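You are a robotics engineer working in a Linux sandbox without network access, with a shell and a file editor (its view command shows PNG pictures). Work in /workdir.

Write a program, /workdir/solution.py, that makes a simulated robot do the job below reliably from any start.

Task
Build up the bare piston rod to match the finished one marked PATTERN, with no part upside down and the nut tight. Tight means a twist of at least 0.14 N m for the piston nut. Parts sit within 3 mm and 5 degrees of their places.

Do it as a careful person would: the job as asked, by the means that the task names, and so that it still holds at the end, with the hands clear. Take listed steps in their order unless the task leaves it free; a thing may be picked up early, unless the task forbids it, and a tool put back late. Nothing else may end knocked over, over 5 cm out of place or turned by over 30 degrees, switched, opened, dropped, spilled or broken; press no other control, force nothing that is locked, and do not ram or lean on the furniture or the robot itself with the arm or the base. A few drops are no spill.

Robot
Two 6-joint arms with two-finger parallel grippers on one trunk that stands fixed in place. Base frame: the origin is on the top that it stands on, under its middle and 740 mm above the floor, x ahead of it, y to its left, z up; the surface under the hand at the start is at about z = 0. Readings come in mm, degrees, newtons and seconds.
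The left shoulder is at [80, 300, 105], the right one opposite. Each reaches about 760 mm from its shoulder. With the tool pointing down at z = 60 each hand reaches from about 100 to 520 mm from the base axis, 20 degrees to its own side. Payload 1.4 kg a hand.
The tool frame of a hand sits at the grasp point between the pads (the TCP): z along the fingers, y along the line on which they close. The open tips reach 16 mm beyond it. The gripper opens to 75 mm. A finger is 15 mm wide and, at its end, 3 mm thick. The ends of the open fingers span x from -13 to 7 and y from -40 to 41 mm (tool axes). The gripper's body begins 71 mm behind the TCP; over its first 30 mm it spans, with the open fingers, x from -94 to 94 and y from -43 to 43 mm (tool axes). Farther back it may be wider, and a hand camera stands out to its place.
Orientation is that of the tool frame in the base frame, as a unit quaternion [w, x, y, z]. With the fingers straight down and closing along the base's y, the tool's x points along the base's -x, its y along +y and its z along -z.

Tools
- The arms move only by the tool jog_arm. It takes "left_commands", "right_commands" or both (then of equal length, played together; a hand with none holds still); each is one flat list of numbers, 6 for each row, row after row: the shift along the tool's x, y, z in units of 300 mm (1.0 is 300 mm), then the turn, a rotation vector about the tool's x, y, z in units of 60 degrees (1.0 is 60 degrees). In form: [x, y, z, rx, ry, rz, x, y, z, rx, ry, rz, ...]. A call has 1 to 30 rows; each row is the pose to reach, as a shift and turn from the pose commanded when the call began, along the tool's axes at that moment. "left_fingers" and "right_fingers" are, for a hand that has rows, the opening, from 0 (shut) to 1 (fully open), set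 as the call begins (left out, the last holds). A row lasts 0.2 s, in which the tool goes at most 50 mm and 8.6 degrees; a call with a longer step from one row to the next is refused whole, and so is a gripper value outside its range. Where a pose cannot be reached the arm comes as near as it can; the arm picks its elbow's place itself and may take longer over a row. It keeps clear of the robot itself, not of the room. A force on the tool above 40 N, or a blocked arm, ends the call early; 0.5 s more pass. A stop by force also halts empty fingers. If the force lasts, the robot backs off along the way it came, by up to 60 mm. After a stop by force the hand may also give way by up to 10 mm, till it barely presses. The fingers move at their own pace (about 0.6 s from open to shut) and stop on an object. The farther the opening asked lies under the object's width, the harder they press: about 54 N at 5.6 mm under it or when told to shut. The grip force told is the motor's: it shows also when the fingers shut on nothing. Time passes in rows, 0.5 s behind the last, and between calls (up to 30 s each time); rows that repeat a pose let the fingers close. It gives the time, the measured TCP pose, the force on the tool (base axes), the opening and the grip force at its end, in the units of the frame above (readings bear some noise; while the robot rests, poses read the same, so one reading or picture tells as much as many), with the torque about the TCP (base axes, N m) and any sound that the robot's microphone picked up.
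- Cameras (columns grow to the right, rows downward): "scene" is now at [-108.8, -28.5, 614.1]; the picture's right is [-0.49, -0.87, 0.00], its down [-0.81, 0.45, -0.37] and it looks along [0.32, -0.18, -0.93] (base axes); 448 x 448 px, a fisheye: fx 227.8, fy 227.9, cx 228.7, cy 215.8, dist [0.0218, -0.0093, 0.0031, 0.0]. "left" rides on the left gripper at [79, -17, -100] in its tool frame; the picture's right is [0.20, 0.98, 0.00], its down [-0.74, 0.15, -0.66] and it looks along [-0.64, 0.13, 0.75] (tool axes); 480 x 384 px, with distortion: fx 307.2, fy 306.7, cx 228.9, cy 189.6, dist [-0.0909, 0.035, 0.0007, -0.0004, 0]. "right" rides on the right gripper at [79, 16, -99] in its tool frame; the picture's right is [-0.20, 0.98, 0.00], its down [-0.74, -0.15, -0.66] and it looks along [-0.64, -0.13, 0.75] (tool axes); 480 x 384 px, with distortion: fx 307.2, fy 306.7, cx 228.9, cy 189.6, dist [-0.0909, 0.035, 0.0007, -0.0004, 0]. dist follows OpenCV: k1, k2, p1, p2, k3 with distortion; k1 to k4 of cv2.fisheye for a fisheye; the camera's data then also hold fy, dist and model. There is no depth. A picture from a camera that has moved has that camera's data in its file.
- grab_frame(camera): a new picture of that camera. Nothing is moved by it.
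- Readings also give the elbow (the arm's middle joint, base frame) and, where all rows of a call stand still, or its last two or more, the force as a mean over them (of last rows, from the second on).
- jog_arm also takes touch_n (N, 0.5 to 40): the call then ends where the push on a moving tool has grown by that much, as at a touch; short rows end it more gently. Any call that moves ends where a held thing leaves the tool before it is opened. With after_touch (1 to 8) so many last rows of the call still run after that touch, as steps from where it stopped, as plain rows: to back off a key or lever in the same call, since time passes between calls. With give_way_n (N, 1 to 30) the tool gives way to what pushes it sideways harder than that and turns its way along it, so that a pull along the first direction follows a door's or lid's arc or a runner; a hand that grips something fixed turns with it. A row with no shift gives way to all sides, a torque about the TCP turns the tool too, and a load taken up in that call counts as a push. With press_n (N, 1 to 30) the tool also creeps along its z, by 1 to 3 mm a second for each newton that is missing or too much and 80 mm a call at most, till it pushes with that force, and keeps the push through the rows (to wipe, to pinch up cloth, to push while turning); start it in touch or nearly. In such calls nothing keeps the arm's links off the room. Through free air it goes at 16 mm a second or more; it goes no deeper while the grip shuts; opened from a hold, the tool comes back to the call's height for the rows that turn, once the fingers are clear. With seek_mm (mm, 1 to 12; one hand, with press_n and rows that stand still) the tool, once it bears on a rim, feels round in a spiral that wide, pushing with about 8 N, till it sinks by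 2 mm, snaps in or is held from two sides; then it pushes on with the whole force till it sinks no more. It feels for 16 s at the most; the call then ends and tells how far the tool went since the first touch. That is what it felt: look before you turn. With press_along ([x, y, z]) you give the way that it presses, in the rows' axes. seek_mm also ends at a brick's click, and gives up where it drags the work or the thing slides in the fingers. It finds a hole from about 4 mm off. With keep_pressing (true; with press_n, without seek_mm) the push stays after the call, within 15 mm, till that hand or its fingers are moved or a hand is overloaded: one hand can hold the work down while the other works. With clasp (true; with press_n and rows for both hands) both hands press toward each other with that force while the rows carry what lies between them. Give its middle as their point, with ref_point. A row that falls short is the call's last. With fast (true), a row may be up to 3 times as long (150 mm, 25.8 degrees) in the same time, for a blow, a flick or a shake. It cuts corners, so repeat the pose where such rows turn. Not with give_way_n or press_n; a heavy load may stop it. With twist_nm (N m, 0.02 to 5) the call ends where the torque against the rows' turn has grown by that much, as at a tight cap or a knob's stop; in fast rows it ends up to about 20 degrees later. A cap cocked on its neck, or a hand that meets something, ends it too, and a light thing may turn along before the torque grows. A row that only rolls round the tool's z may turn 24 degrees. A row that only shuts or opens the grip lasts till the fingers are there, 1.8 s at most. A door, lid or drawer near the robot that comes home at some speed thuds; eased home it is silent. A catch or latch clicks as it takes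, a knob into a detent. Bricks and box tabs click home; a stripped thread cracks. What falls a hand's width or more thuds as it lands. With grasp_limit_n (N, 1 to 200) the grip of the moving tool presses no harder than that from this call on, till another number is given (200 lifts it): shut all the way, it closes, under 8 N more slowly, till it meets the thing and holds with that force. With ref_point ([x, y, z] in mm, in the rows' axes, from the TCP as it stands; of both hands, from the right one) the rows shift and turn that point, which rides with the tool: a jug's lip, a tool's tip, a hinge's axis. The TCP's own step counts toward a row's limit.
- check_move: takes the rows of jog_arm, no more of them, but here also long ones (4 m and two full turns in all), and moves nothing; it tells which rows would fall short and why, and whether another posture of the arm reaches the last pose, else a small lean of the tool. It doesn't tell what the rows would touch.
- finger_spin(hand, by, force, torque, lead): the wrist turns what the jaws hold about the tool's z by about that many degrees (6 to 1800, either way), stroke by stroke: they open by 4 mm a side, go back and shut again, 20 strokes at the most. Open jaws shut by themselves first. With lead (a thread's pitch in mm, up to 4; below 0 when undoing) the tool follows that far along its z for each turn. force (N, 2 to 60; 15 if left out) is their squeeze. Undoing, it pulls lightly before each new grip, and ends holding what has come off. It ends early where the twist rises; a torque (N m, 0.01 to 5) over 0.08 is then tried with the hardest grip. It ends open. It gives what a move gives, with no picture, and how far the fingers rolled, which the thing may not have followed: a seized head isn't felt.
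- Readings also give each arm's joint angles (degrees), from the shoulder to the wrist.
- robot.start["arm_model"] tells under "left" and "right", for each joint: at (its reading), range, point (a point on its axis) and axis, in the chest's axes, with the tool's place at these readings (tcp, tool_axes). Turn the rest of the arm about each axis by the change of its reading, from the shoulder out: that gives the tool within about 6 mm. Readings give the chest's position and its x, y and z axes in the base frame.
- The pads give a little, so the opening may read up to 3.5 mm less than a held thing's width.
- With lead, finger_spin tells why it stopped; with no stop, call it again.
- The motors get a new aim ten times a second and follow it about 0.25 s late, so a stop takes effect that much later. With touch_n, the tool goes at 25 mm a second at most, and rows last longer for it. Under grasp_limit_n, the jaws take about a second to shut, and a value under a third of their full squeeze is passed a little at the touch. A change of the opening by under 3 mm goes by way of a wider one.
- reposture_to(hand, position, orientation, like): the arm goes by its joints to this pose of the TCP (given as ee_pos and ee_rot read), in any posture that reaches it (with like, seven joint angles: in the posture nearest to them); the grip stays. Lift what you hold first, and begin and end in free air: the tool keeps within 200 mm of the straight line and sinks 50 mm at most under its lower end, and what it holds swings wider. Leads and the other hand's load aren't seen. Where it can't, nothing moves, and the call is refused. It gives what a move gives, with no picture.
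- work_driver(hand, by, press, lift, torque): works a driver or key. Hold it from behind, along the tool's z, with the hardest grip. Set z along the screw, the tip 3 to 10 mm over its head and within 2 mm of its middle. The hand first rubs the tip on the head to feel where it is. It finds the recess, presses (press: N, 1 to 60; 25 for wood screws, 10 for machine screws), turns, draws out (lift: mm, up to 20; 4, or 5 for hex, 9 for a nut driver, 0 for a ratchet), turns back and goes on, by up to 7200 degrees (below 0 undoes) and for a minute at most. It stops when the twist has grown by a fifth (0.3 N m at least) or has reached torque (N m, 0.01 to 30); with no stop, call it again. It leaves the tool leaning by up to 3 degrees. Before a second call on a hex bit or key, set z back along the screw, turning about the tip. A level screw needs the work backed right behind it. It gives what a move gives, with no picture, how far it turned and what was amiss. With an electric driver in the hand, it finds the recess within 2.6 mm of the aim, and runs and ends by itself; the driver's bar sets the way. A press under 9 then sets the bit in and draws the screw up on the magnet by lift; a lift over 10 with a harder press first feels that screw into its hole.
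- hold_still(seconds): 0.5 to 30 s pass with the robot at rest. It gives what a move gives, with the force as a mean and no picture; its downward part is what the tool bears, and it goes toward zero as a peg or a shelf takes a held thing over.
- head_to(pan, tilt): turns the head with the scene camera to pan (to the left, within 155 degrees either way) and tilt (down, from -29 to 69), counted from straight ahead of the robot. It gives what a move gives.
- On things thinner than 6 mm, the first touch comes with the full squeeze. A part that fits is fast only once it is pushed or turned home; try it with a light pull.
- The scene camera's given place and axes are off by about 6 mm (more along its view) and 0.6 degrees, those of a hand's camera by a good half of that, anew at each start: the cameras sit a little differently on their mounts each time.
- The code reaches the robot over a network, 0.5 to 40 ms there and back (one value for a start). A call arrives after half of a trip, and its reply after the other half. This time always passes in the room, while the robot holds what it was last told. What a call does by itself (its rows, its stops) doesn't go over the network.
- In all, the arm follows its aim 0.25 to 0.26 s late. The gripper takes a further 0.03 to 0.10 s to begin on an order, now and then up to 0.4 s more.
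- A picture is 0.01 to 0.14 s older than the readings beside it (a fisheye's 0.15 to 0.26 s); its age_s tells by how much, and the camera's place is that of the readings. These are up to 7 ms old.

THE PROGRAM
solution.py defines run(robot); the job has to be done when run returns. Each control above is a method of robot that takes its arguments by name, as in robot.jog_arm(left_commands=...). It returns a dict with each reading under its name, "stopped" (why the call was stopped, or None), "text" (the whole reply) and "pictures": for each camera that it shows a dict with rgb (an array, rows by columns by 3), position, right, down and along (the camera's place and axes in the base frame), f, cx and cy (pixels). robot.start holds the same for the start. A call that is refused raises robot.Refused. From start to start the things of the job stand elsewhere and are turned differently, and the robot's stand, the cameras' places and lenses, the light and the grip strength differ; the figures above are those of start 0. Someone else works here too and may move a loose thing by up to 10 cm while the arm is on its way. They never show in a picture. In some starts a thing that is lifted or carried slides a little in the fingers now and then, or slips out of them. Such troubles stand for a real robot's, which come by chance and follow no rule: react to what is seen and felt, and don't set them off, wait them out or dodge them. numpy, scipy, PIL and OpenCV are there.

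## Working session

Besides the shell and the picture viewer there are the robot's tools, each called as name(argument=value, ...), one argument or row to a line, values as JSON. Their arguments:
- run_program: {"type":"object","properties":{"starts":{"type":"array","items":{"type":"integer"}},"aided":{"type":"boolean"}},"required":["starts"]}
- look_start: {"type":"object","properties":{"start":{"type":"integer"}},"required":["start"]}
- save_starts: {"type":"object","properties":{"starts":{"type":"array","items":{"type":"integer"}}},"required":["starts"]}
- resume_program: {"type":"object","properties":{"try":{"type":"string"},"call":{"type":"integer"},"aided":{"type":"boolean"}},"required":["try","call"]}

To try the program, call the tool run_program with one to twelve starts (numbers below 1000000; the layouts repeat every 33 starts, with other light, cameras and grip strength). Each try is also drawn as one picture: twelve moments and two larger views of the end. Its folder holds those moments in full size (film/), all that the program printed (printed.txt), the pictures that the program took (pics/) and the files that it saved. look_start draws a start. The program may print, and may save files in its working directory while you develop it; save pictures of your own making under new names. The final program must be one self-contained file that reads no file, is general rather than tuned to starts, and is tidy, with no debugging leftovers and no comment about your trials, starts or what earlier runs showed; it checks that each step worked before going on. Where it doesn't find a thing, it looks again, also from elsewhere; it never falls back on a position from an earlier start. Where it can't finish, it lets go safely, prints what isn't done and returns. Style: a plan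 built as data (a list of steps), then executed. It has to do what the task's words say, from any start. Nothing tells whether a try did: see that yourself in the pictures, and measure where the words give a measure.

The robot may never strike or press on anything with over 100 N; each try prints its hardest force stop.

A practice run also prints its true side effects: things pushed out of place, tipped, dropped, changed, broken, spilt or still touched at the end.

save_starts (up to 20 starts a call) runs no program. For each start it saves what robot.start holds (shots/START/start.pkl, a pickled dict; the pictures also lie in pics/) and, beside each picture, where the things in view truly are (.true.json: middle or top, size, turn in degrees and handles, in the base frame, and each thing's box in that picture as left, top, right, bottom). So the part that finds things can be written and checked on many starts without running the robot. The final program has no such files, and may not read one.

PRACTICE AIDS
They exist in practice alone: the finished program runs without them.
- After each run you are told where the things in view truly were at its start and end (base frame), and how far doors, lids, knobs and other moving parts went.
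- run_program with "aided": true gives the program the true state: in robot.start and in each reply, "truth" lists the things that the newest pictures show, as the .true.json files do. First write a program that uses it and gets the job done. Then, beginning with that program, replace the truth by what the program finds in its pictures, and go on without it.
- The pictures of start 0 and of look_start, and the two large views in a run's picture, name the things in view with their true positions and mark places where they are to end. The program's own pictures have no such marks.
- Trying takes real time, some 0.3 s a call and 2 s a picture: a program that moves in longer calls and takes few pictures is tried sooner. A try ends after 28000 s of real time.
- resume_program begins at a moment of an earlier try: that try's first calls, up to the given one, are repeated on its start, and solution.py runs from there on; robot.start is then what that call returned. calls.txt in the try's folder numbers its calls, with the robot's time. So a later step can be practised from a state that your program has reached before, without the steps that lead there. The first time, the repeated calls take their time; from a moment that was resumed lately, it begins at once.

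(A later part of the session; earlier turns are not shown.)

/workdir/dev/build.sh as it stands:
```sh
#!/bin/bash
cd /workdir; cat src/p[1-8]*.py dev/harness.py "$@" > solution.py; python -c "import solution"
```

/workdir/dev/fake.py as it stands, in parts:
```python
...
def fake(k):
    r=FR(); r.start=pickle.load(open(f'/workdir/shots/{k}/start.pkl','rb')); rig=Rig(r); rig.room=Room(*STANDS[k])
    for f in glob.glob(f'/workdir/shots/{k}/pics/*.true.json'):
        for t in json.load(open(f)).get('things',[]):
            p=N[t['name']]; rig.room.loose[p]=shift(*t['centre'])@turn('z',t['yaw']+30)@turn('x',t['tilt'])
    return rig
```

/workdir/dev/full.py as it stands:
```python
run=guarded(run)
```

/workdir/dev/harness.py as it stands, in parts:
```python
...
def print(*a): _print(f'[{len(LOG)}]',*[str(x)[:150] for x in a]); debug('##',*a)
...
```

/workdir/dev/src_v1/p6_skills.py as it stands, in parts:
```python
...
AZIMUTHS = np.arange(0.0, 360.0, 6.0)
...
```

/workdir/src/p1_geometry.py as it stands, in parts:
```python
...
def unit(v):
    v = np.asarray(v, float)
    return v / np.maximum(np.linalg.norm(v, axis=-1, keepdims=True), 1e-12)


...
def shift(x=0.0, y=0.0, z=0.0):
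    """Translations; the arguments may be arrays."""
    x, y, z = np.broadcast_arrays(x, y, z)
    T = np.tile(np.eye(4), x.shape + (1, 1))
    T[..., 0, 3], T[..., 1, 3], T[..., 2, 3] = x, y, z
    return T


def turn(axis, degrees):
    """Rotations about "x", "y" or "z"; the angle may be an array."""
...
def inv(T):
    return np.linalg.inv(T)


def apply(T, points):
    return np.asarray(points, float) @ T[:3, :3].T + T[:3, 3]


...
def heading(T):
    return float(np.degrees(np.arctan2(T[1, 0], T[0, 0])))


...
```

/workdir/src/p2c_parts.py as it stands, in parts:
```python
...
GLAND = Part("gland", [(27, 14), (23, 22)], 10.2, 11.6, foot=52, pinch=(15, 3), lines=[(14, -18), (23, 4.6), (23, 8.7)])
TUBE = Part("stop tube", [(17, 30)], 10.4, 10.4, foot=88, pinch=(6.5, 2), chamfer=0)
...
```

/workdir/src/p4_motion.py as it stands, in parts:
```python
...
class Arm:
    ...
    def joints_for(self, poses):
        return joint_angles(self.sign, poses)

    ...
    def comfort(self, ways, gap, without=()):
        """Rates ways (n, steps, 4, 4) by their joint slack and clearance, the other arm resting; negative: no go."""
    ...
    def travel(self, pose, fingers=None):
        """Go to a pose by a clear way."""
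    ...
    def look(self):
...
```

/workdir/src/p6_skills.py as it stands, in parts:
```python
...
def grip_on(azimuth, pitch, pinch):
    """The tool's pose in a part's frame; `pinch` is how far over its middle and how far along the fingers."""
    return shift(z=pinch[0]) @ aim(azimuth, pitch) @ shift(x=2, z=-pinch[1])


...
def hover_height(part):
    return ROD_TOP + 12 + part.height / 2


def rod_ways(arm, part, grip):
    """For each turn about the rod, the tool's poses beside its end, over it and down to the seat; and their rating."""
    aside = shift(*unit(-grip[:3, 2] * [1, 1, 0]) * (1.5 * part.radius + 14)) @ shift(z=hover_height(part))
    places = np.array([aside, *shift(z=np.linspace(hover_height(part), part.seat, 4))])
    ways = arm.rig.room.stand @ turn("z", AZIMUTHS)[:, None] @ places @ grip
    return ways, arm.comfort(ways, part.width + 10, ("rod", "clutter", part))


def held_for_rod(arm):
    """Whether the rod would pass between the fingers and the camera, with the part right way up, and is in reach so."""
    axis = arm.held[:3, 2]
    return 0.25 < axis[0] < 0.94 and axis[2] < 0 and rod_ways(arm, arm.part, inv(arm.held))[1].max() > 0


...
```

```bash
cd /workdir && cat src/p7_rod.py src/p8_plan.py dev/t42.py dev/fake.py dev/logs.py dev/state.py dev/env.py dev/trace.py dev/show.py
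```

```text
# ------------------------------------------------------------- work on the rod

THREAD_PITCH = 1.5
NUT_RESTS = 199.0       # height of the nut's middle before its thread takes
NUT_OPENING = 31.0
LIGHT_GRIP = 12.0       # N; lets a part on the rod align itself instead of wedging
TIGHT = 0.4             # N m as read; well over the 0.14 asked, since the joints' friction shows in it


def sight_rod(room, view, screens=(), reach=16):
    """The stand's pose as this picture shows it: the rod's end and the plate are found first, each by itself."""
    whole, guess = stand_shape(3, room.seated), room.stand
    head = Shape(1).cylinder(5.6, THREAD_FOOT, ROD_TOP, (False, True), chamfer=0.5)
    for part in (PISTON, RING):
        if part in room.seated:
            part.added_to(head, part.seat)
    top = apply(search(view, head, guess, reach, screens=screens), ROD_TOP * UP)
    foot = search(view, plate_shape(3), guess, reach, screens=[*screens, (whole, guess @ shift(z=12))])[:3, 3]
    start = shift(*top) @ swing(guess[:3, 2], top - foot) @ shift(*-guess[:3, 3]) @ guess @ shift(z=-ROD_TOP)
    fit = fit_edges([view], whole, start, (4, 4, 2, 1, 1, 1), (4, 3, 2, 1.5, 1.5), screens, prior=guess)
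    debug("rod", fit.quality, to_vector(inv(guess @ shift(z=ROD_TOP)) @ fit.pose @ shift(z=ROD_TOP)))
    if fit.quality < 0.3:
        raise Trouble("the rod's end does not show well")
    return fit.pose


def side_view(rig, guess, parts, doubt=1):
    """A picture of a stand that bears these parts, and the stand's pose in it; `doubt` widens the search."""
    view = view_of(rig, apply(guess, 115 * UP), (200 + 10 * doubt, 240 + 20 * doubt), 34)
    if view is None:
        raise Trouble("no hand gets a view of the rod")
    shape = stand_shape(3, parts)
    start = search(view, shape, guess, 19 * doubt, (-2.5, 0, 2.5), (0, -20, 20)[:doubt])
    fit = fit_edges([view], shape, start, doubt * np.array([6, 6, 4, 1.2, 1.2, 2.5]), (5, 4, 3, 2, 1.5, 1.5))
    debug("side view", fit.quality, fit.seen, to_vector(inv(guess) @ fit.pose))
    if fit.quality < 0.35:
        raise Trouble("the rod does not show well from the side")
    return view, fit.pose


def fit_on_rod(view, stand, part, heights, others):
    """The best fit of a part at about one of these heights on a rod that also bears the others; in the stand's frame."""
    screens = [(stand_shape(9, others), stand)]
    fit = max((fit_edges([view], part.shape, stand @ shift(z=height) @ spin, (0.8, 0.8, 2, 0.8, 0.8, 15), (3, 2, 1.5, 1.5), screens)
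               for height in heights for spin in part.spins), key=lambda fit: fit.quality)
    return Fit(inv(stand) @ fit.pose, fit.quality)


def compare(view, stand):
    """Check that a stand bears all parts, each at its seat."""
    for part in PARTS:
        fit = fit_on_rod(view, stand, part, [part.seat], [other for other in PARTS if other is not part])
        debug("compare", part.name, fit.quality, fit.pose[2, 3] - part.seat)
        if fit.quality < 0.35 or abs(fit.pose[2, 3] - part.seat) > 3:
            raise Trouble(f"the {part.name} is not seen in its place")


def inspect(rig, part, expected):
    """A part's pose in the stand's frame, or None. At other heights than the expected ones, three views must agree."""
    others, sights = [other for other in rig.room.seated if other is not part], []
    for _ in range(3):
        sights.append(side_view(rig, rig.room.stand, others))
        fit = fit_on_rod(*sights[-1], part, expected, others)
        debug("on rod", part.name, fit.quality, fit.pose[:3, 3] - part.seat * UP)
        if fit.quality > 0.42:
            return fit.pose
    fit = max((min((fit_on_rod(*sight, part, [height], others) for sight in sights), key=lambda fit: fit.quality)
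               for height in np.arange(part.seat, hover_height(part) - 9, 3)), key=lambda fit: fit.quality)
    debug("along rod", part.name, fit.quality, fit.pose[:3, 3] - part.seat * UP)
    return fit.pose if fit.quality > 0.35 else None


def come_over_rod(arm, part, grip):
    """Sight the rod from beside its end and move over it; gives its pose and the hand's turn about it."""
    arm.other.park()
    ways, rating = rod_ways(arm, part, grip)
    arm.travel(ways[rating.argmax(), 0])
    view = arm.look()
    if arm.part:
        measure_held(arm, view)
        grip = inv(arm.held)
    stand = sight_rod(arm.rig.room, view, [(part.shape, arm.pose @ arm.held)] if arm.part else [])
    spin = turn("z", AZIMUTHS[rating.argmax()])
    arm.settle(stand @ spin @ shift(z=hover_height(part)) @ grip, 2)
    return stand, spin


def line_up(arm):
    """Hold the part right over the rod's end; gives the rod's frame, turned as the part is."""
    part = arm.part
    stand, spin = come_over_rod(arm, part, inv(arm.held))
    arm.settle(stand @ spin @ shift(z=hover_height(part) - 7) @ inv(arm.held), 1.2)
    view = arm.look()
    measure_held(arm, view)
    fit = fit_edges([view], stand_shape(3, arm.rig.room.seated), stand, (2, 2, 1, 0.5, 0.5, 0.5), (5, 4, 3, 2, 1.5),
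                    [(part.shape, arm.pose @ arm.held)])
    debug("again", fit.quality, to_vector(inv(stand @ shift(z=ROD_TOP)) @ fit.pose @ shift(z=ROD_TOP)))
    axis = (fit.pose if fit.quality > 0.3 else stand) @ spin
    arm.settle(axis @ shift(z=hover_height(part) - 9) @ inv(arm.held), 0.6)
    return axis


def take_again(rig, part, height):
    """Grip a part that has stuck on the rod at this height; gives the arm and the rod's frame."""
    grip = grip_on(0, -40, part.pinch)
    arm = max(rig.arms.values(), key=lambda arm: rod_ways(arm, part, grip)[1].max())
    arm.set_fingers(opening_for(part))
    axis = np.matmul(*come_over_rod(arm, part, grip))
    arm.settle(axis @ shift(z=height) @ grip, 1.5)
    close_on(arm, part, axis @ shift(z=height))
    arm.stance = part.on_end[0]
    return arm, axis


def lower(arm, axis, goal):
    """Slide the held part down the rod till its middle is at `goal`, and let go of it."""
    def height():
        return (inv(axis) @ arm.pose @ arm.held)[2, 3]

    def at(z):
        return axis @ shift(z=z) @ inv(arm.held)

    def push_to(z, force):
        stopped = arm.jog(line_of(arm.pose, at(z), 3), touch_n=force)
        debug("   push", z - goal, height() - goal, where(arm, axis), arm.reading("force"), (stopped or "")[27:60])
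        return stopped

    part = arm.part
    ledge = part.ledge + part.height / 2
    if part.ledge == SHOULDER:
        for z in np.arange(ledge + 3, height() - 4, 11)[::-1]:
            if push_to(z, 12):
                break
    past = ledge - min(5, 0.6 * (ledge - goal))
    for attempt in range(6):
        if height() < past:
            break
        if attempt % 2:
            arm.press_down(8, seek_mm=4)
            debug("   seek", height() - goal, where(arm, axis), arm.reading("force"), (arm.rig.state["stopped"] or "")[27:60])
        else:
            push_to(max(ledge - 10, goal - 3), 9)
    if height() > past:
        raise Trouble(f"the {part.name} does not go onto the rod")
    if height() > goal + 2:
        arm.set_fingers(0, LIGHT_GRIP)
        arm.glide(at(height()))
    for _ in range(3):
        if height() < goal + 4:
            break
        if push_to(goal - 1, 12) and height() > goal + 4:
            arm.press_down(10)
            debug("   press", height() - goal, where(arm, axis), arm.reading("force"))
        measure_held(arm, arm.look())
    let_go(arm, part.width + 12)
    arm.glide(at(hover_height(part)))


def mount(rig, part):
    """Put a part on the rod, from wherever it is now, and see that it sits there."""
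    room, goal = rig.room, NUT_RESTS if part is NUT else part.seat
    if room.maybe_on_rod is not part or rig.holder(part):
        arm = fetch(rig, part)
        axis = line_up(arm)
        room.maybe_on_rod, room.last_seen[part] = part, axis[:3, 3]
        lower(arm, axis, goal)
    pose = inspect(rig, part, [goal])
    if pose is None:
        room.maybe_on_rod = None
        raise Trouble(f"the {part.name} is not on the rod")
    if pose[2, 3] > goal + 2.5:
        lower(*take_again(rig, part, pose[2, 3]), goal)
        raise Trouble(f"the {part.name} had stuck on the rod")
    room.seated.append(part)
    room.maybe_on_rod = None


def choose_stroke(rig, nut):
    """The arm, and its poses about the nut's middle over one clockwise stroke that starts on the flats."""
    options = []
    for arm, pitch, sweep in itertools.product(rig.arms.values(), (30, 35, 40, 45, 50), (120, 60)):
        ways = grip_on(heading(nut) + np.arange(0, 360, 60)[:, None] - np.arange(0, sweep + 1, 7.5), pitch, (6, 6))
        tested = np.concatenate([ways[:, :1] @ shift(z=-45), ways[:, ::2]], 1)
        rating = arm.comfort(rig.room.stand @ shift(z=NUT.seat + 6) @ tested, NUT_OPENING, ("rod", "clutter"))
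        options.append((min(rating.max(), sweep / 20) + rating.max() / 100 + pitch / 1000, arm, ways[rating.argmax()]))
    rating, arm, way = max(options, key=lambda option: option[0])
    debug("strokes", arm.side, rating, len(way), round(angle(way[0][:3, 2], -UP)))
    if rating < 0.5:
        raise Trouble("no hand has room to turn the nut")
    return arm, way


def twist(arm, way):
    """Turn the gripped nut through one stroke, in small steps once it resists; gives whether it has come tight."""
    gap, readings = arm.gap, [0.0]
    if arm.jog(way[1:], twist_nm=0.25):
        done = int(np.argmin([arm.miss(pose) for pose in way]))
        debug("   stop", done, arm.rig.state["stopped"][27:70])
        for _ in range(2 * (len(way) - 1 - done)):
            arm.send([to_vector(inv(way[0]) @ way[1]) / 2 / ROW_UNITS])
            readings.append(arm.reading("torque")[2])
            debug("   twist", readings[-1], arm.gap - gap)
            if min(readings[-2:]) > TIGHT or arm.gap > gap + 0.7:
                return True
    debug("stroke", arm.reading("torque")[2], arm.gap, round(arm.miss(way[-1]), 1), tr(arm.rig, NUT))
    return False


def tighten(rig):
    """Screw the nut down, stroke by stroke, till its twist has grown."""
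    room, heights = rig.room, np.arange(NUT.seat, NUT_RESTS + 1, 2.5)
    nut = inspect(rig, NUT, heights) if NUT in room.seated else None
    if nut is None:
        room.seated = list(PARTS[:-1])
        mount(rig, NUT)
        raise Trouble("the nut had come off the rod")
    arm, stroke = choose_stroke(rig, nut)
    sweep = 7.5 * (len(stroke) - 1)
    heights = (nut[2, 3] - np.arange(0, 10, sweep / 360) * THREAD_PITCH).clip(NUT.seat + 3)
    arm.other.park()
    arm.travel(room.stand @ shift(z=heights[0]) @ stroke[0] @ shift(z=-45), NUT_OPENING)
    stand = sight_rod(room, arm.look())
    arm.settle(stand @ shift(z=heights[0]) @ stroke[0] @ shift(z=-20), 1.5)
    for height in heights:
        way = stand @ shift(z=height) @ stroke
        arm.settle(way[0], 1.2)
        arm.set_fingers(0)
        if not NUT.width - 4 < arm.gap < NUT.width + 3:
            raise Trouble("the fingers missed the nut")
        tight = twist(arm, shift(z=-1.5) @ way)
        arm.set_fingers(NUT_OPENING)
        if tight:
            arm.glide(arm.pose @ shift(z=-45))
            nut = inspect(rig, NUT, [NUT.seat])
            if nut is None or nut[2, 3] > NUT.seat + 3:
                raise Trouble("the nut resists before it is down")
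            return
        arm.jog(way[::-1][1:])
    raise Trouble("the nut does not come tight")


# -------------------------------------------------------------------- the plan

def read_pattern(rig):
    """See that the PATTERN bears the parts as they are listed, and where it stands."""
    view, pattern = side_view(rig, rig.room.pattern, PARTS, doubt=3)
    compare(view, pattern)
    rig.room.pattern = shift(*pattern[:2, 3]) @ turn("z", heading(pattern))


def check_rod(rig):
    compare(*side_view(rig, rig.room.stand, PARTS))


def clear_hands(rig):
    for arm in rig.arms.values():
        if arm.part is not None:
            set_down(arm)
    for arm in rig.arms.values():
        arm.park()


def recover(rig):
    """After a setback: see what the hands still hold and get them into free air."""
    rig.call("hold_still", seconds=1.5)
    for arm in rig.arms.values():
        if arm.part is not None and arm.gap < arm.part.width - 5:
            rig.room.last_seen[arm.part], arm.part = arm.pose[:3, 3], None
        if arm.reading("grasp_force") > 5:
            arm.set_fingers(0 if arm.part else min(arm.gap + 14, FULL_OPENING))
        arm.withdraw()


@dataclass
class Step:
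    name: str
    action: callable
    arguments: tuple = ()
    tries: int = 4


PLAN = [
    Step("find the rod and the PATTERN", find_the_stands),
    *[Step(f"calibrate the {side} arm", calibrate, (side,)) for side in SIDES],
    Step("read the PATTERN", read_pattern),
    Step("find the loose parts", find_parts),
    *[Step(f"put the {part.name} on the rod", mount, (part,), tries=10) for part in PARTS],
    Step("screw the nut tight", tighten),
    Step("compare the rod with the PATTERN", check_rod),
    Step("clear the hands", clear_hands),
]


def carry_out(rig, step):
    for attempt in range(step.tries):
        try:
            if attempt and rig.room:
                recover(rig)
            step.action(rig, *step.arguments)
            return True
        except Trouble as trouble:
            print(f"{step.name}: {trouble}")
            debug("   trouble", tr(rig))
    return False


def run(robot, first=0, rig=None):
    rig = rig or Rig(robot)
    for index, step in list(enumerate(PLAN))[first:]:
        if not carry_out(rig, step):
            print("Not done: " + "; ".join(left.name for left in PLAN[index:-1]))
            if rig.room:
                carry_out(rig, Step("get free", recover))
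                carry_out(rig, PLAN[-1])
            return
    print("Done.")


exec(open('/workdir/dev/logs.py').read())
for k in range(33):
    rig=fake(k); out=[]
    g=[[round(rod_ways(a,GLAND,grip_on(0,p,(12,3)))[1].max(),1) for p in(-44,-50,-56)] for a in rig.arms.values()]
    ly=[round(max(rod_ways(a,p,grip_on(0,pt,p.pinch))[1].max() for a in rig.arms.values())) for p in(GLAND,NUT) for pt in(-50,-64)]
    for p in rig.room.loose:
        c=choose_grasp(rig,p); out.append(f'{c.rating:.0f}{"" if c.for_rod or p is GLAND else "!"}')
    print(k,np.array(g).tolist(),ly,*out)
exec(open('/workdir/dev/env.py').read())
N={'cylinder gland':GLAND,'stop tube':TUBE,'banded piston':PISTON,'cushion ring':RING,'piston nut':NUT}
STANDS=pickle.load(open('/workdir/dev/stands.pkl','rb'))
class FR: pass
def fake(k):
    r=FR(); r.start=pickle.load(open(f'/workdir/shots/{k}/start.pkl','rb')); rig=Rig(r); rig.room=Room(*STANDS[k])
    for f in glob.glob(f'/workdir/shots/{k}/pics/*.true.json'):
        for t in json.load(open(f)).get('things',[]):
            p=N[t['name']]; rig.room.loose[p]=shift(*t['centre'])@turn('z',t['yaw']+30)@turn('x',t['tilt'])
    return rig
exec(open('/workdir/dev/fake.py').read())
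P_={p.name:p for p in PARTS}
_c={}
def load(run):
    if run not in _c: _c[run]=pickle.load(open(glob.glob(f'/workdir/runs/{run}/log.pkl')[0],'rb'))
    return _c[run]
def vw(l):
    v=View(l['pic'],l['tool']@l['mount']); hand=Shape(1)
    for body in [FINGER_HULL*[1,s,1]+[0,s*l['gap']/2,0] for s in(-1,1)]+[RACK_HULL]: v.cover(body,l['tool'],7); hand.hull(body)
    v.screens.append((hand,l['tool'])); return v
def room_of(l):
    d=l['state']; r=Room(np.array(d['stand']),np.array(d['pattern'])); r.loose={P_[n]:np.array(T) for n,T in d['loose'].items()}; r.seated=[P_[n] for n in d['seated']]; return r
def crop(v,items,c,half=60,scale=4,label=''):
    c=np.clip(np.round(c).astype(int),half,v.size-half); im=draw(v,items,scale,(c[0]-half,c[1]-half,c[0]+half,c[1]+half)).copy(); cv2.putText(im,label,(3,14),0,.5,(255,0,0)); return im
def px(v,shape,pose,screens=()):
    p=outline_in(v,shape,pose,screens)[1]; return p[v.frames(p)]
def truth(l,part): 
    t=[t for t in l['r'].get('truth',[]) if N[t['name']] is part]; return t[0] if t else None
def rig_at(run,n):
    """offline rig as it stood after call n"""
    L=load(run); rig=fake(1); d=[l for l in L[:n] if 'state' in l][-1]['state']
    rig.state=[l['r'] for l in L[:n] if l['r'] and 'clock' in l['r']][-1]; rig.room=room_of(dict(state=d))
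    for s,a in rig.arms.items():
        e=d['arms'][s]; a.mount,a.offsets,a.part,a.held=np.array(e['mount']),np.array(e['offsets']),P_.get(e['part']),np.array(e['held'])
    return rig
def debug(*a): print(*a)
import sys,pickle,glob
L=pickle.load(open(glob.glob(f'/workdir/runs/{sys.argv[1]}*/log.pkl')[0],'rb')); n=int(sys.argv[2])
i=max(i for i,l in enumerate(L[:n]) if 'state' in l); print('state of call',i+1,L[i]['where'],file=sys.stderr)
open('/workdir/dev/state_.py','w').write('STATE='+repr(L[i]['state'])+'\n')
import pickle,glob,sys,json,time,os
sys.path.insert(0,'/workdir/dev')
for f in sorted(glob.glob('/workdir/src/p*.py')): exec(compile(open(f).read(),f,'exec'))
from geo import draw,sheet
np.set_printoptions(precision=2,suppress=True,linewidth=200)
def use(name): exec(compile(open(f'/workdir/dev/{name}.py').read().split("\nif __name__")[0],name,'exec'),globals())
exec(open('/workdir/dev/logs.py').read())
run,a,b,name=sys.argv[1],int(sys.argv[2]),int(sys.argv[3]),sys.argv[4]
L=load(run); last=None
for i in range(a-1,min(b,len(L))):
    l=L[i]; r=l['r']
    if r is None: print(i+1,'REFUSED'); continue
    A=l.get('args',{}); k=[k for k in A if 'commands' in k]; s=k[0][:-9] if k else l.get('cam',last or 'left'); s=s if s!='scene' else 'left'; last=s
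    t=[(t['centre'],round(t['tilt'])) for t in r.get('truth',[]) if name in t['name']]
    if 'clock' not in r: print(i+1,'grab',l.get('where'),t); continue
    print(i+1,r['clock'],l['control'][:4],l.get('where',''),s[0],len(A[k[0]])//6 if k else '',{x[-8:]:round(y,2) for x,y in A.items() if np.isscalar(y)},np.round(r[s+'_ee_pos']),r[s+'_finger_gap'],np.round(r[s+'_force']),t,(r['stopped'] or '')[:70],r.get('sound',''))
import sys,pickle,glob,cv2,numpy as np
sys.path.insert(0,'/workdir/dev'); from geo import sheet
ims=[]
for a in sys.argv[3:]:
    run,idx=a.split(':'); L=pickle.load(open(glob.glob(f'/workdir/runs/{run}*/log.pkl')[0],'rb')); G=[i for i,l in enumerate(L) if l['control']=='grab']
    for i in idx.split(','):
        i=int(i); i=G[i] if i<0 else max(g for g in G if g<i); im=cv2.resize(L[i]['pic']['rgb'],None,fx=float(sys.argv[2]),fy=float(sys.argv[2]),interpolation=cv2.INTER_CUBIC); cv2.putText(im,f"{run}:{i+1} {L[i].get('where','')}",(3,14),0,.5,(255,0,0)); ims.append(im)
sheet(ims,int(sys.argv[1]))
```

```bash
cd /workdir && cat > dev/t43.py <<'E'
exec(open('/workdir/dev/logs.py').read())
for k in (18,19,32,12,27,5,21):
    rig=fake(k); print(k,'stand',rig.room.stand[:2,3],round(heading(rig.room.stand)),'pattern',rig.room.pattern[:2,3])
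    for part,pitches,pinch in ((GLAND,(-50,),(12,3)),(TUBE,(-20,-35),TUBE.pinch)):
      for a in rig.arms.values():
        for pt in pitches:
            grip=grip_on(0,pt,pinch); out=[]
            def rate(places):
                ways=rig.room.stand@turn('z',AZIMUTHS)[:,None]@places@grip
                r=a.comfort(ways,part.width+10,('rod','clutter',part)); i=r.argmax(); q=a.joints_for(ways[i]); return round(r.max(),1),AZIMUTHS[i],q
            base=shift(z=np.linspace(hover_height(part),part.seat,4))
            r0=rate(base); 
            d=unit(-grip[:3,2]*[1,1,0])
            for ang in (0,45,-45,90,-90,135,-135,180):
                aside=shift(*apply(turn('z',ang),d)*(1.5*part.radius+14))@shift(z=hover_height(part))
                out.append(rate(np.array([aside,*base]))[0])
            print('  ',part.name,a.side,pt,r0[0],r0[1],np.round(r0[2][0]),out)
E
python dev/t43.py
```

```text
18 stand [ 279. -174.] 0 pattern [516. -15.]
   gland left -50 6.7 174.0 [  82.   45.   37.   82.  138. -111.] [np.float64(-1.2), np.float64(-1.2), np.float64(6.7), np.float64(-4.6), np.float64(4.7), np.float64(-9.7), np.float64(-3.0), np.float64(-3.3)]
   gland right -50 14.0 252.0 [ -8. -25. 120.  74.  41. 106.] [np.float64(-2.9), np.float64(3.9), np.float64(4.1), np.float64(14.0), np.float64(13.7), np.float64(10.6), np.float64(10.5), np.float64(3.4)]
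   stop tube left -20 -48.7 102.0 [ 62.  40.  31.  89.  85. 165.] [np.float64(-48.7), np.float64(-50.6), np.float64(-48.7), np.float64(-53.6), np.float64(-55.5), np.float64(-91.5), np.float64(-91.5), np.float64(-91.5)]
   stop tube left -35 -7.0 66.0 [ 52.  42.  36.  84.  60. 123.] [np.float64(-7.0), np.float64(-7.0), np.float64(-9.0), np.float64(-9.8), np.float64(-12.0), np.float64(-12.4), np.float64(-14.4), np.float64(-18.6)]
   stop tube right -20 -1.8 162.0 [  51.  -15.   99.   88.  109. -112.] [np.float64(-4.7), np.float64(-3.1), np.float64(-3.3), np.float64(-1.8), np.float64(-1.8), np.float64(-1.8), np.float64(-1.8), np.float64(-3.5)]
   stop tube right -35 7.5 162.0 [  60.  -19.  109.   82.  124. -104.] [np.float64(-0.6), np.float64(5.3), np.float64(5.4), np.float64(7.4), np.float64(7.5), np.float64(7.4), np.float64(7.5), np.float64(2.4)]
19 stand [ 291. -174.] 0 pattern [534. -12.]
   gland left -50 5.8 174.0 [  81.   45.   38.   80.  138. -113.] [np.float64(0.6), np.float64(0.6), np.float64(5.8), np.float64(-2.8), np.float64(1.2), np.float64(-8.1), np.float64(-5.0), np.float64(-8.0)]
   gland right -50 14.5 162.0 [  65.  -20.  116.   75.  139. -101.] [np.float64(-0.5), np.float64(6.5), np.float64(8.2), np.float64(13.3), np.float64(14.5), np.float64(10.8), np.float64(8.6), np.float64(5.7)]
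   stop tube left -20 -61.2 114.0 [ 64.  41.  30.  89.  89. 178.] [np.float64(-61.2), np.float64(-91.5), np.float64(-61.2), np.float64(-91.5), np.float64(-91.5), np.float64(-91.5), np.float64(-91.5), np.float64(-91.5)]
   stop tube left -35 -10.6 162.0 [  76.   41.   39.   81.  119. -127.] [np.float64(-10.6), np.float64(-13.1), np.float64(-10.6), np.float64(-16.4), np.float64(-13.7), np.float64(-18.4), np.float64(-15.9), np.float64(-21.9)]
   stop tube right -20 -0.5 162.0 [  48.  -13.   98.   87.  108. -115.] [np.float64(-3.9), np.float64(-2.5), np.float64(-2.9), np.float64(-1.4), np.float64(-0.5), np.float64(-1.4), np.float64(-2.0), np.float64(-2.4)]
   stop tube right -35 10.4 162.0 [  57.  -18.  108.   79.  124. -108.] [np.float64(1.4), np.float64(6.8), np.float64(4.4), np.float64(8.5), np.float64(10.4), np.float64(8.5), np.float64(5.9), np.float64(5.9)]
32 stand [ 231. -165.] 0 pattern [471.   0.]
   gland left -50 5.8 48.0 [ 52.  40.  45.  83.  41. 105.] [np.float64(4.1), np.float64(5.8), np.float64(-0.2), np.float64(5.8), np.float64(-0.9), np.float64(4.9), np.float64(-0.9), np.float64(3.5)]
   gland right -50 11.5 252.0 [ -7. -36. 125.  78.  41. 107.] [np.float64(-15.2), np.float64(-2.5), np.float64(-3.8), np.float64(11.5), np.float64(1.2), np.float64(5.4), np.float64(0.4), np.float64(-1.3)]
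   stop tube left -20 -24.0 144.0 [  77.   38.   35.   92.  103. -141.] [np.float64(-24.0), np.float64(-24.0), np.float64(-24.4), np.float64(-30.3), np.float64(-28.3), np.float64(-31.2), np.float64(-29.3), np.float64(-91.5)]
   stop tube left -35 -2.0 54.0 [ 55.  41.  38.  88.  57. 113.] [np.float64(-2.3), np.float64(-2.0), np.float64(-2.3), np.float64(-2.0), np.float64(-5.0), np.float64(-2.3), np.float64(-5.3), np.float64(-7.5)]
   stop tube right -20 -3.4 258.0 [ 15. -24. 105.  90.  72. 118.] [np.float64(-8.8), np.float64(-5.9), np.float64(-5.7), np.float64(-3.4), np.float64(-3.7), np.float64(-4.8), np.float64(-4.5), np.float64(-5.9)]
   stop tube right -35 5.0 180.0 [  73.  -30.  115.   84.  123. -110.] [np.float64(-5.8), np.float64(-0.8), np.float64(-2.3), np.float64(3.9), np.float64(5.0), np.float64(2.4), np.float64(0.0), np.float64(-0.7)]
12 stand [393.  69.] 0 pattern [633. 234.]
   gland left -50 15.8 204.0 [  57.   15.   84.   72.  139. -104.] [np.float64(10.8), np.float64(10.8), np.float64(12.5), np.float64(14.2), np.float64(13.8), np.float64(9.4), np.float64(13.0), np.float64(8.5)]
   gland right -50 11.5 288.0 [ 30.  37.  50.  78.  41. 108.] [np.float64(-0.8), np.float64(11.5), np.float64(11.5), np.float64(8.7), np.float64(9.0), np.float64(-1.0), np.float64(-0.7), np.float64(-1.3)]
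   stop tube left -20 -2.2 198.0 [  47.   20.   63.   89.  108. -116.] [np.float64(-3.2), np.float64(-3.6), np.float64(-2.2), np.float64(-3.7), np.float64(-2.6), np.float64(-3.7), np.float64(-5.3), np.float64(-3.7)]
   stop tube left -35 9.7 90.0 [ 17.  15.  77.  77.  57. 110.] [np.float64(8.2), np.float64(9.7), np.float64(8.2), np.float64(6.5), np.float64(9.2), np.float64(7.9), np.float64(6.9), np.float64(6.4)]
   stop tube right -20 -28.4 258.0 [ 41.  36.  38.  89.  78. 145.] [np.float64(-28.4), np.float64(-28.4), np.float64(-28.6), np.float64(-33.1), np.float64(-32.9), np.float64(-33.7), np.float64(-33.6), np.float64(-91.5)]
   stop tube right -35 1.0 282.0 [ 34.  38.  42.  85.  58. 116.] [np.float64(0.7), np.float64(0.7), np.float64(1.0), np.float64(-2.1), np.float64(-1.9), np.float64(-5.3), np.float64(-5.1), np.float64(-4.8)]
27 stand [ 315. -165.] 0 pattern [549.  -6.]
   gland left -50 5.2 60.0 [ 45.  48.  32.  83.  42. 112.] [np.float64(-0.9), np.float64(5.2), np.float64(-0.9), np.float64(3.1), np.float64(-4.2), np.float64(-4.0), np.float64(-9.3), np.float64(-9.0)]
   gland right -50 16.1 258.0 [ -5. -13. 111.  73.  41. 101.] [np.float64(4.9), np.float64(8.2), np.float64(10.9), np.float64(16.0), np.float64(14.8), np.float64(10.3), np.float64(10.6), np.float64(8.8)]
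   stop tube left -20 -91.5 0.0 [53. nan nan nan 74. 51.] [np.float64(-91.5), np.float64(-91.5), np.float64(-91.5), np.float64(-91.5), np.float64(-91.5), np.float64(-91.5), np.float64(-91.5), np.float64(-91.5)]
   stop tube left -35 -9.8 72.0 [ 49.  43.  34.  83.  61. 126.] [np.float64(-9.8), np.float64(-9.8), np.float64(-14.1), np.float64(-12.8), np.float64(-17.4), np.float64(-15.1), np.float64(-19.4), np.float64(-25.0)]
   stop tube right -20 0.0 258.0 [ 10.  -7.  93.  86.  71. 113.] [np.float64(-2.2), np.float64(-1.6), np.float64(-1.5), np.float64(-0.6), np.float64(-0.7), np.float64(0.0), np.float64(-0.6), np.float64(-2.1)]
   stop tube right -35 11.6 258.0 [  2. -11. 103.  78.  56. 107.] [np.float64(6.2), np.float64(6.9), np.float64(6.9), np.float64(11.3), np.float64(10.1), np.float64(7.5), np.float64(10.1), np.float64(7.0)]
5 stand [231. -66.] 0 pattern [471.  96.]
   gland left -50 14.4 54.0 [ 42.  17.  81.  75.  40. 100.] [np.float64(10.5), np.float64(10.5), np.float64(10.5), np.float64(14.4), np.float64(10.5), np.float64(8.7), np.float64(12.8), np.float64(6.9)]
   gland right -50 14.8 282.0 [ 22. -15. 113.  71.  41. 105.] [np.float64(2.9), np.float64(8.7), np.float64(3.2), np.float64(14.8), np.float64(10.5), np.float64(12.7), np.float64(8.7), np.float64(4.9)]
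   stop tube left -20 -2.2 168.0 [  78.   19.   63.   89.  108. -116.] [np.float64(-3.3), np.float64(-3.4), np.float64(-2.2), np.float64(-3.4), np.float64(-2.3), np.float64(-3.4), np.float64(-5.5), np.float64(-3.4)]
   stop tube left -35 9.4 60.0 [ 47.  14.  77.  77.  57. 110.] [np.float64(8.5), np.float64(9.4), np.float64(6.5), np.float64(6.3), np.float64(9.0), np.float64(7.8), np.float64(7.4), np.float64(6.8)]
   stop tube right -20 1.4 186.0 [  72.   -8.   93.   86.  108. -116.] [np.float64(-2.7), np.float64(-1.8), np.float64(-1.7), np.float64(0.2), np.float64(0.4), np.float64(-1.2), np.float64(-1.2), np.float64(-1.2)]
   stop tube right -35 10.5 282.0 [ 28. -12. 104.  77.  57. 109.] [np.float64(4.6), np.float64(8.0), np.float64(6.5), np.float64(10.5), np.float64(10.0), np.float64(8.8), np.float64(9.1), np.float64(7.2)]
21 stand [ 285. -120.] 0 pattern [522.  42.]
   gland left -50 10.5 180.0 [  81.   34.   56.   79.  139. -104.] [np.float64(8.0), np.float64(9.9), np.float64(9.7), np.float64(6.3), np.float64(10.5), np.float64(3.6), np.float64(5.2), np.float64(3.7)]
   gland right -50 15.6 168.0 [  71.  -12.  111.   74.  140. -100.] [np.float64(3.8), np.float64(10.7), np.float64(9.5), np.float64(15.0), np.float64(15.5), np.float64(9.8), np.float64(9.5), np.float64(9.5)]
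   stop tube left -20 -10.4 72.0 [ 52.  39.  32.  97.  74. 126.] [np.float64(-10.4), np.float64(-10.4), np.float64(-12.0), np.float64(-12.7), np.float64(-15.6), np.float64(-14.8), np.float64(-17.6), np.float64(-35.8)]
   stop tube left -35 5.1 174.0 [  77.   33.   50.   84.  123. -113.] [np.float64(1.2), np.float64(-0.5), np.float64(5.1), np.float64(-0.5), np.float64(2.5), np.float64(-0.5), np.float64(-2.3), np.float64(-0.5)]
   stop tube right -20 -0.2 168.0 [  57.   -7.   93.   87.  109. -112.] [np.float64(-2.2), np.float64(-2.2), np.float64(-2.2), np.float64(-0.5), np.float64(-0.7), np.float64(-0.4), np.float64(-0.2), np.float64(-2.3)]
   stop tube right -35 11.2 168.0 [  65.  -11.  103.   79.  124. -106.] [np.float64(5.8), np.float64(5.8), np.float64(5.8), np.float64(10.6), np.float64(10.9), np.float64(9.4), np.float64(8.4), np.float64(6.4)]
```

```bash
cd /workdir && python - <<'E'
import re
p='src/p6_skills.py'; s=open(p).read()
old=s[s.index('def rod_ways'):s.index('def held_for_rod')]
new='''def rod_ways(arm, part, grip):
    """How well the hand gets from over the rod's end down to the part's seat, for each turn about the rod."""
    places = shift(z=np.linspace(hover_height(part), part.seat, 4))
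    ways = arm.rig.room.stand @ turn("z", AZIMUTHS)[:, None] @ places @ grip
    return arm.comfort(ways, part.width + 10, ("rod", "clutter", part))


'''
s=s.replace(old,new).replace("inv(arm.held))[1].max()","inv(arm.held)).max()").replace("pinch))[1].max()","pinch)).max()").replace("rod_ways","rod_reach")
open(p,'w').write(s)
p='src/p7_rod.py'; s=open(p).read()
old=s[s.index('    ways, rating = rod_ways(arm, part, grip)\n'):s.index('    view = arm.look()\n    if arm.part:')]
new='''    spin = turn("z", AZIMUTHS[rod_reach(arm, part, grip).argmax()])
    offsets = turn("z", [0, 45, -45, 90, -90])[:, :3, :3] @ unit(-grip[:3, 2] * [1, 1, 0]) * (1.5 * part.radius + 14)
    beside = arm.rig.room.stand @ spin @ shift(*offsets.T) @ shift(z=hover_height(part)) @ grip
    arm.travel(beside[np.minimum(arm.comfort(beside[:, None], arm.gap, ("rod", part)), 3).argmax()])
'''
s=s.replace(old,new).replace('''    spin = turn("z", AZIMUTHS[rating.argmax()])
''','').replace("rod_ways(arm, part, grip)[1].max()","rod_reach(arm, part, grip).max()")
open(p,'w').write(s)
E
grep -n "rod_ways\|rod_reach" src/*.py; sed -i 's/rod_ways(a,GLAND,grip_on(0,p,(12,3)))\[1\]/rod_reach(a,GLAND,grip_on(0,p,(12,3)))/; s/rod_ways(a,p,grip_on(0,pt,p.pinch))\[1\]/rod_reach(a,p,grip_on(0,pt,p.pinch))/' dev/t42.py; python dev/t42.py
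```

```text
src/p6_skills.py:29:def rod_reach(arm, part, grip):
src/p6_skills.py:39:    return 0.25 < axis[0] < 0.94 and axis[2] < 0 and rod_reach(arm, arm.part, inv(arm.held)).max() > 0
src/p6_skills.py:70:        later = rod_reach(arm, part, grip_on(0, pitch, pinch)).max() if for_rod else here
src/p7_rod.py:76:    spin = turn("z", AZIMUTHS[rod_reach(arm, part, grip).argmax()])
src/p7_rod.py:107:    arm = max(rig.arms.values(), key=lambda arm: rod_reach(arm, part, grip).max())
0 [[14.8, 16.5, 16.9], [13.9, 16.4, 17.1]] [17, 17, 17, 17]
1 [[14.8, 15.3, 15.3], [13.3, 13.4, 16.8]] [15, 17, 16, 17] 19 13 14 14 11
2 [[11.0, 11.6, 16.1], [13.6, 14.7, 17.1]] [15, 17, 16, 17] 19 10 9 10 11
3 [[14.5, 14.9, 14.9], [13.3, 14.2, 17.1]] [15, 16, 16, 17] 19 9 10 14
4 [[12.9, 13.0, 15.8], [14.2, 16.4, 16.6]] [16, 17, 17, 17] 19 14 14 11 3
5 [[12.1, 14.4, 17.1], [13.5, 14.8, 12.3]] [15, 17, 16, 17] 19 12 12
6 [[15.1, 15.9, 16.6], [13.8, 14.5, 17.1]] [16, 17, 17, 17]
7 [[12.9, 16.2, 17.1], [7.8, 9.0, 13.8]] [16, 17, 17, 17] 19 11 11 12 19!
8 [[11.5, 12.2, 16.5], [13.3, 15.2, 17.1]] [15, 17, 16, 17] 19 10 8 11 11
9 [[14.9, 15.6, 14.9], [12.7, 12.8, 14.2]] [16, 17, 16, 17] 19 13 6 14 13
10 [[14.3, 17.1, 17.1], [13.5, 16.5, 16.9]] [17, 17, 17, 17] 19 12 13 13 13
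11 [[10.7, 14.7, 14.4], [14.8, 15.5, 16.7]] [16, 17, 16, 17] 19 14 10 15 14
12 [[13.6, 15.8, 17.1], [0.5, 11.5, 10.6]] [16, 17, 16, 17] 19 11 11 12
13 [[6.6, 12.8, 12.0], [14.9, 15.6, 17.1]] [16, 17, 16, 17] 19 14 9 14 7
14 [[13.5, 16.5, 16.9], [14.3, 17.1, 17.1]] [17, 17, 17, 17] 19 13 13 13
15 [[6.2, 6.6, 9.1], [12.7, 15.3, 17.1]] [15, 17, 17, 17] 19 12 12 5 12
16 [[12.4, 16.1, 16.7], [13.8, 16.1, 17.1]] [16, 17, 17, 17]
17 [[14.3, 16.0, 16.2], [13.1, 13.3, 16.9]] [16, 17, 17, 17]
18 [[-0.0, 6.7, 10.2], [11.9, 14.0, 15.4]] [14, 16, 15, 17] 19 9 8 10
19 [[-4.1, 5.8, 7.6], [12.2, 14.5, 16.5]] [14, 17, 16, 17] 19 12 12 9
20 [[13.5, 16.4, 17.1], [14.3, 16.1, 12.6]] [16, 17, 17, 17] 19 14 11 12 14
21 [[10.3, 10.5, 14.9], [13.3, 15.6, 17.1]] [15, 17, 17, 17] 19 12 13 5
22 [[14.7, 15.5, 15.6], [13.5, 13.7, 17.1]] [15, 17, 16, 17]
23 [[14.8, 17.1, 17.1], [13.1, 13.3, 14.9]] [17, 17, 17, 17] 19 11 14 13 13
24 [[14.5, 17.1, 17.1], [14.0, 14.3, 15.4]] [17, 17, 17, 17] 19 13 13 10 13
25 [[14.3, 16.3, 16.5], [14.9, 15.6, 15.9]] [16, 16, 17, 17] 19 14 13 14 14
26 [[14.6, 15.8, 15.0], [12.8, 12.9, 16.5]] [16, 17, 16, 17] 19 13 14 14 14
27 [[-3.2, 5.2, 9.6], [13.8, 16.1, 17.1]] [16, 17, 17, 17] 19 5 13 13 6
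28 [[12.6, 15.8, 17.1], [8.4, 7.6, 13.8]] [15, 17, 17, 17] 19 11 11 13 12
29 [[12.2, 15.2, 16.9], [14.3, 14.6, 16.5]] [15, 17, 17, 17] 19 12 12 13 12
30 [[13.1, 16.0, 17.1], [14.7, 17.1, 17.1]] [17, 17, 17, 17] 19 14 14 14 10
31 [[13.1, 16.0, 14.5], [14.4, 16.6, 17.1]] [16, 17, 17, 17] 19 11 14 18! 14
32 [[5.5, 5.8, 13.9], [8.7, 11.5, 13.3]] [11, 11, 13, 17] 19 3 7 5 6
```

```bash
cd /workdir && dev/build.sh dev/full.py && (python -m pyflakes solution.py 2>&1 | head -20); wc -l solution.py
```

```text
python3.13: No module named pyflakes
1781 solution.py
```

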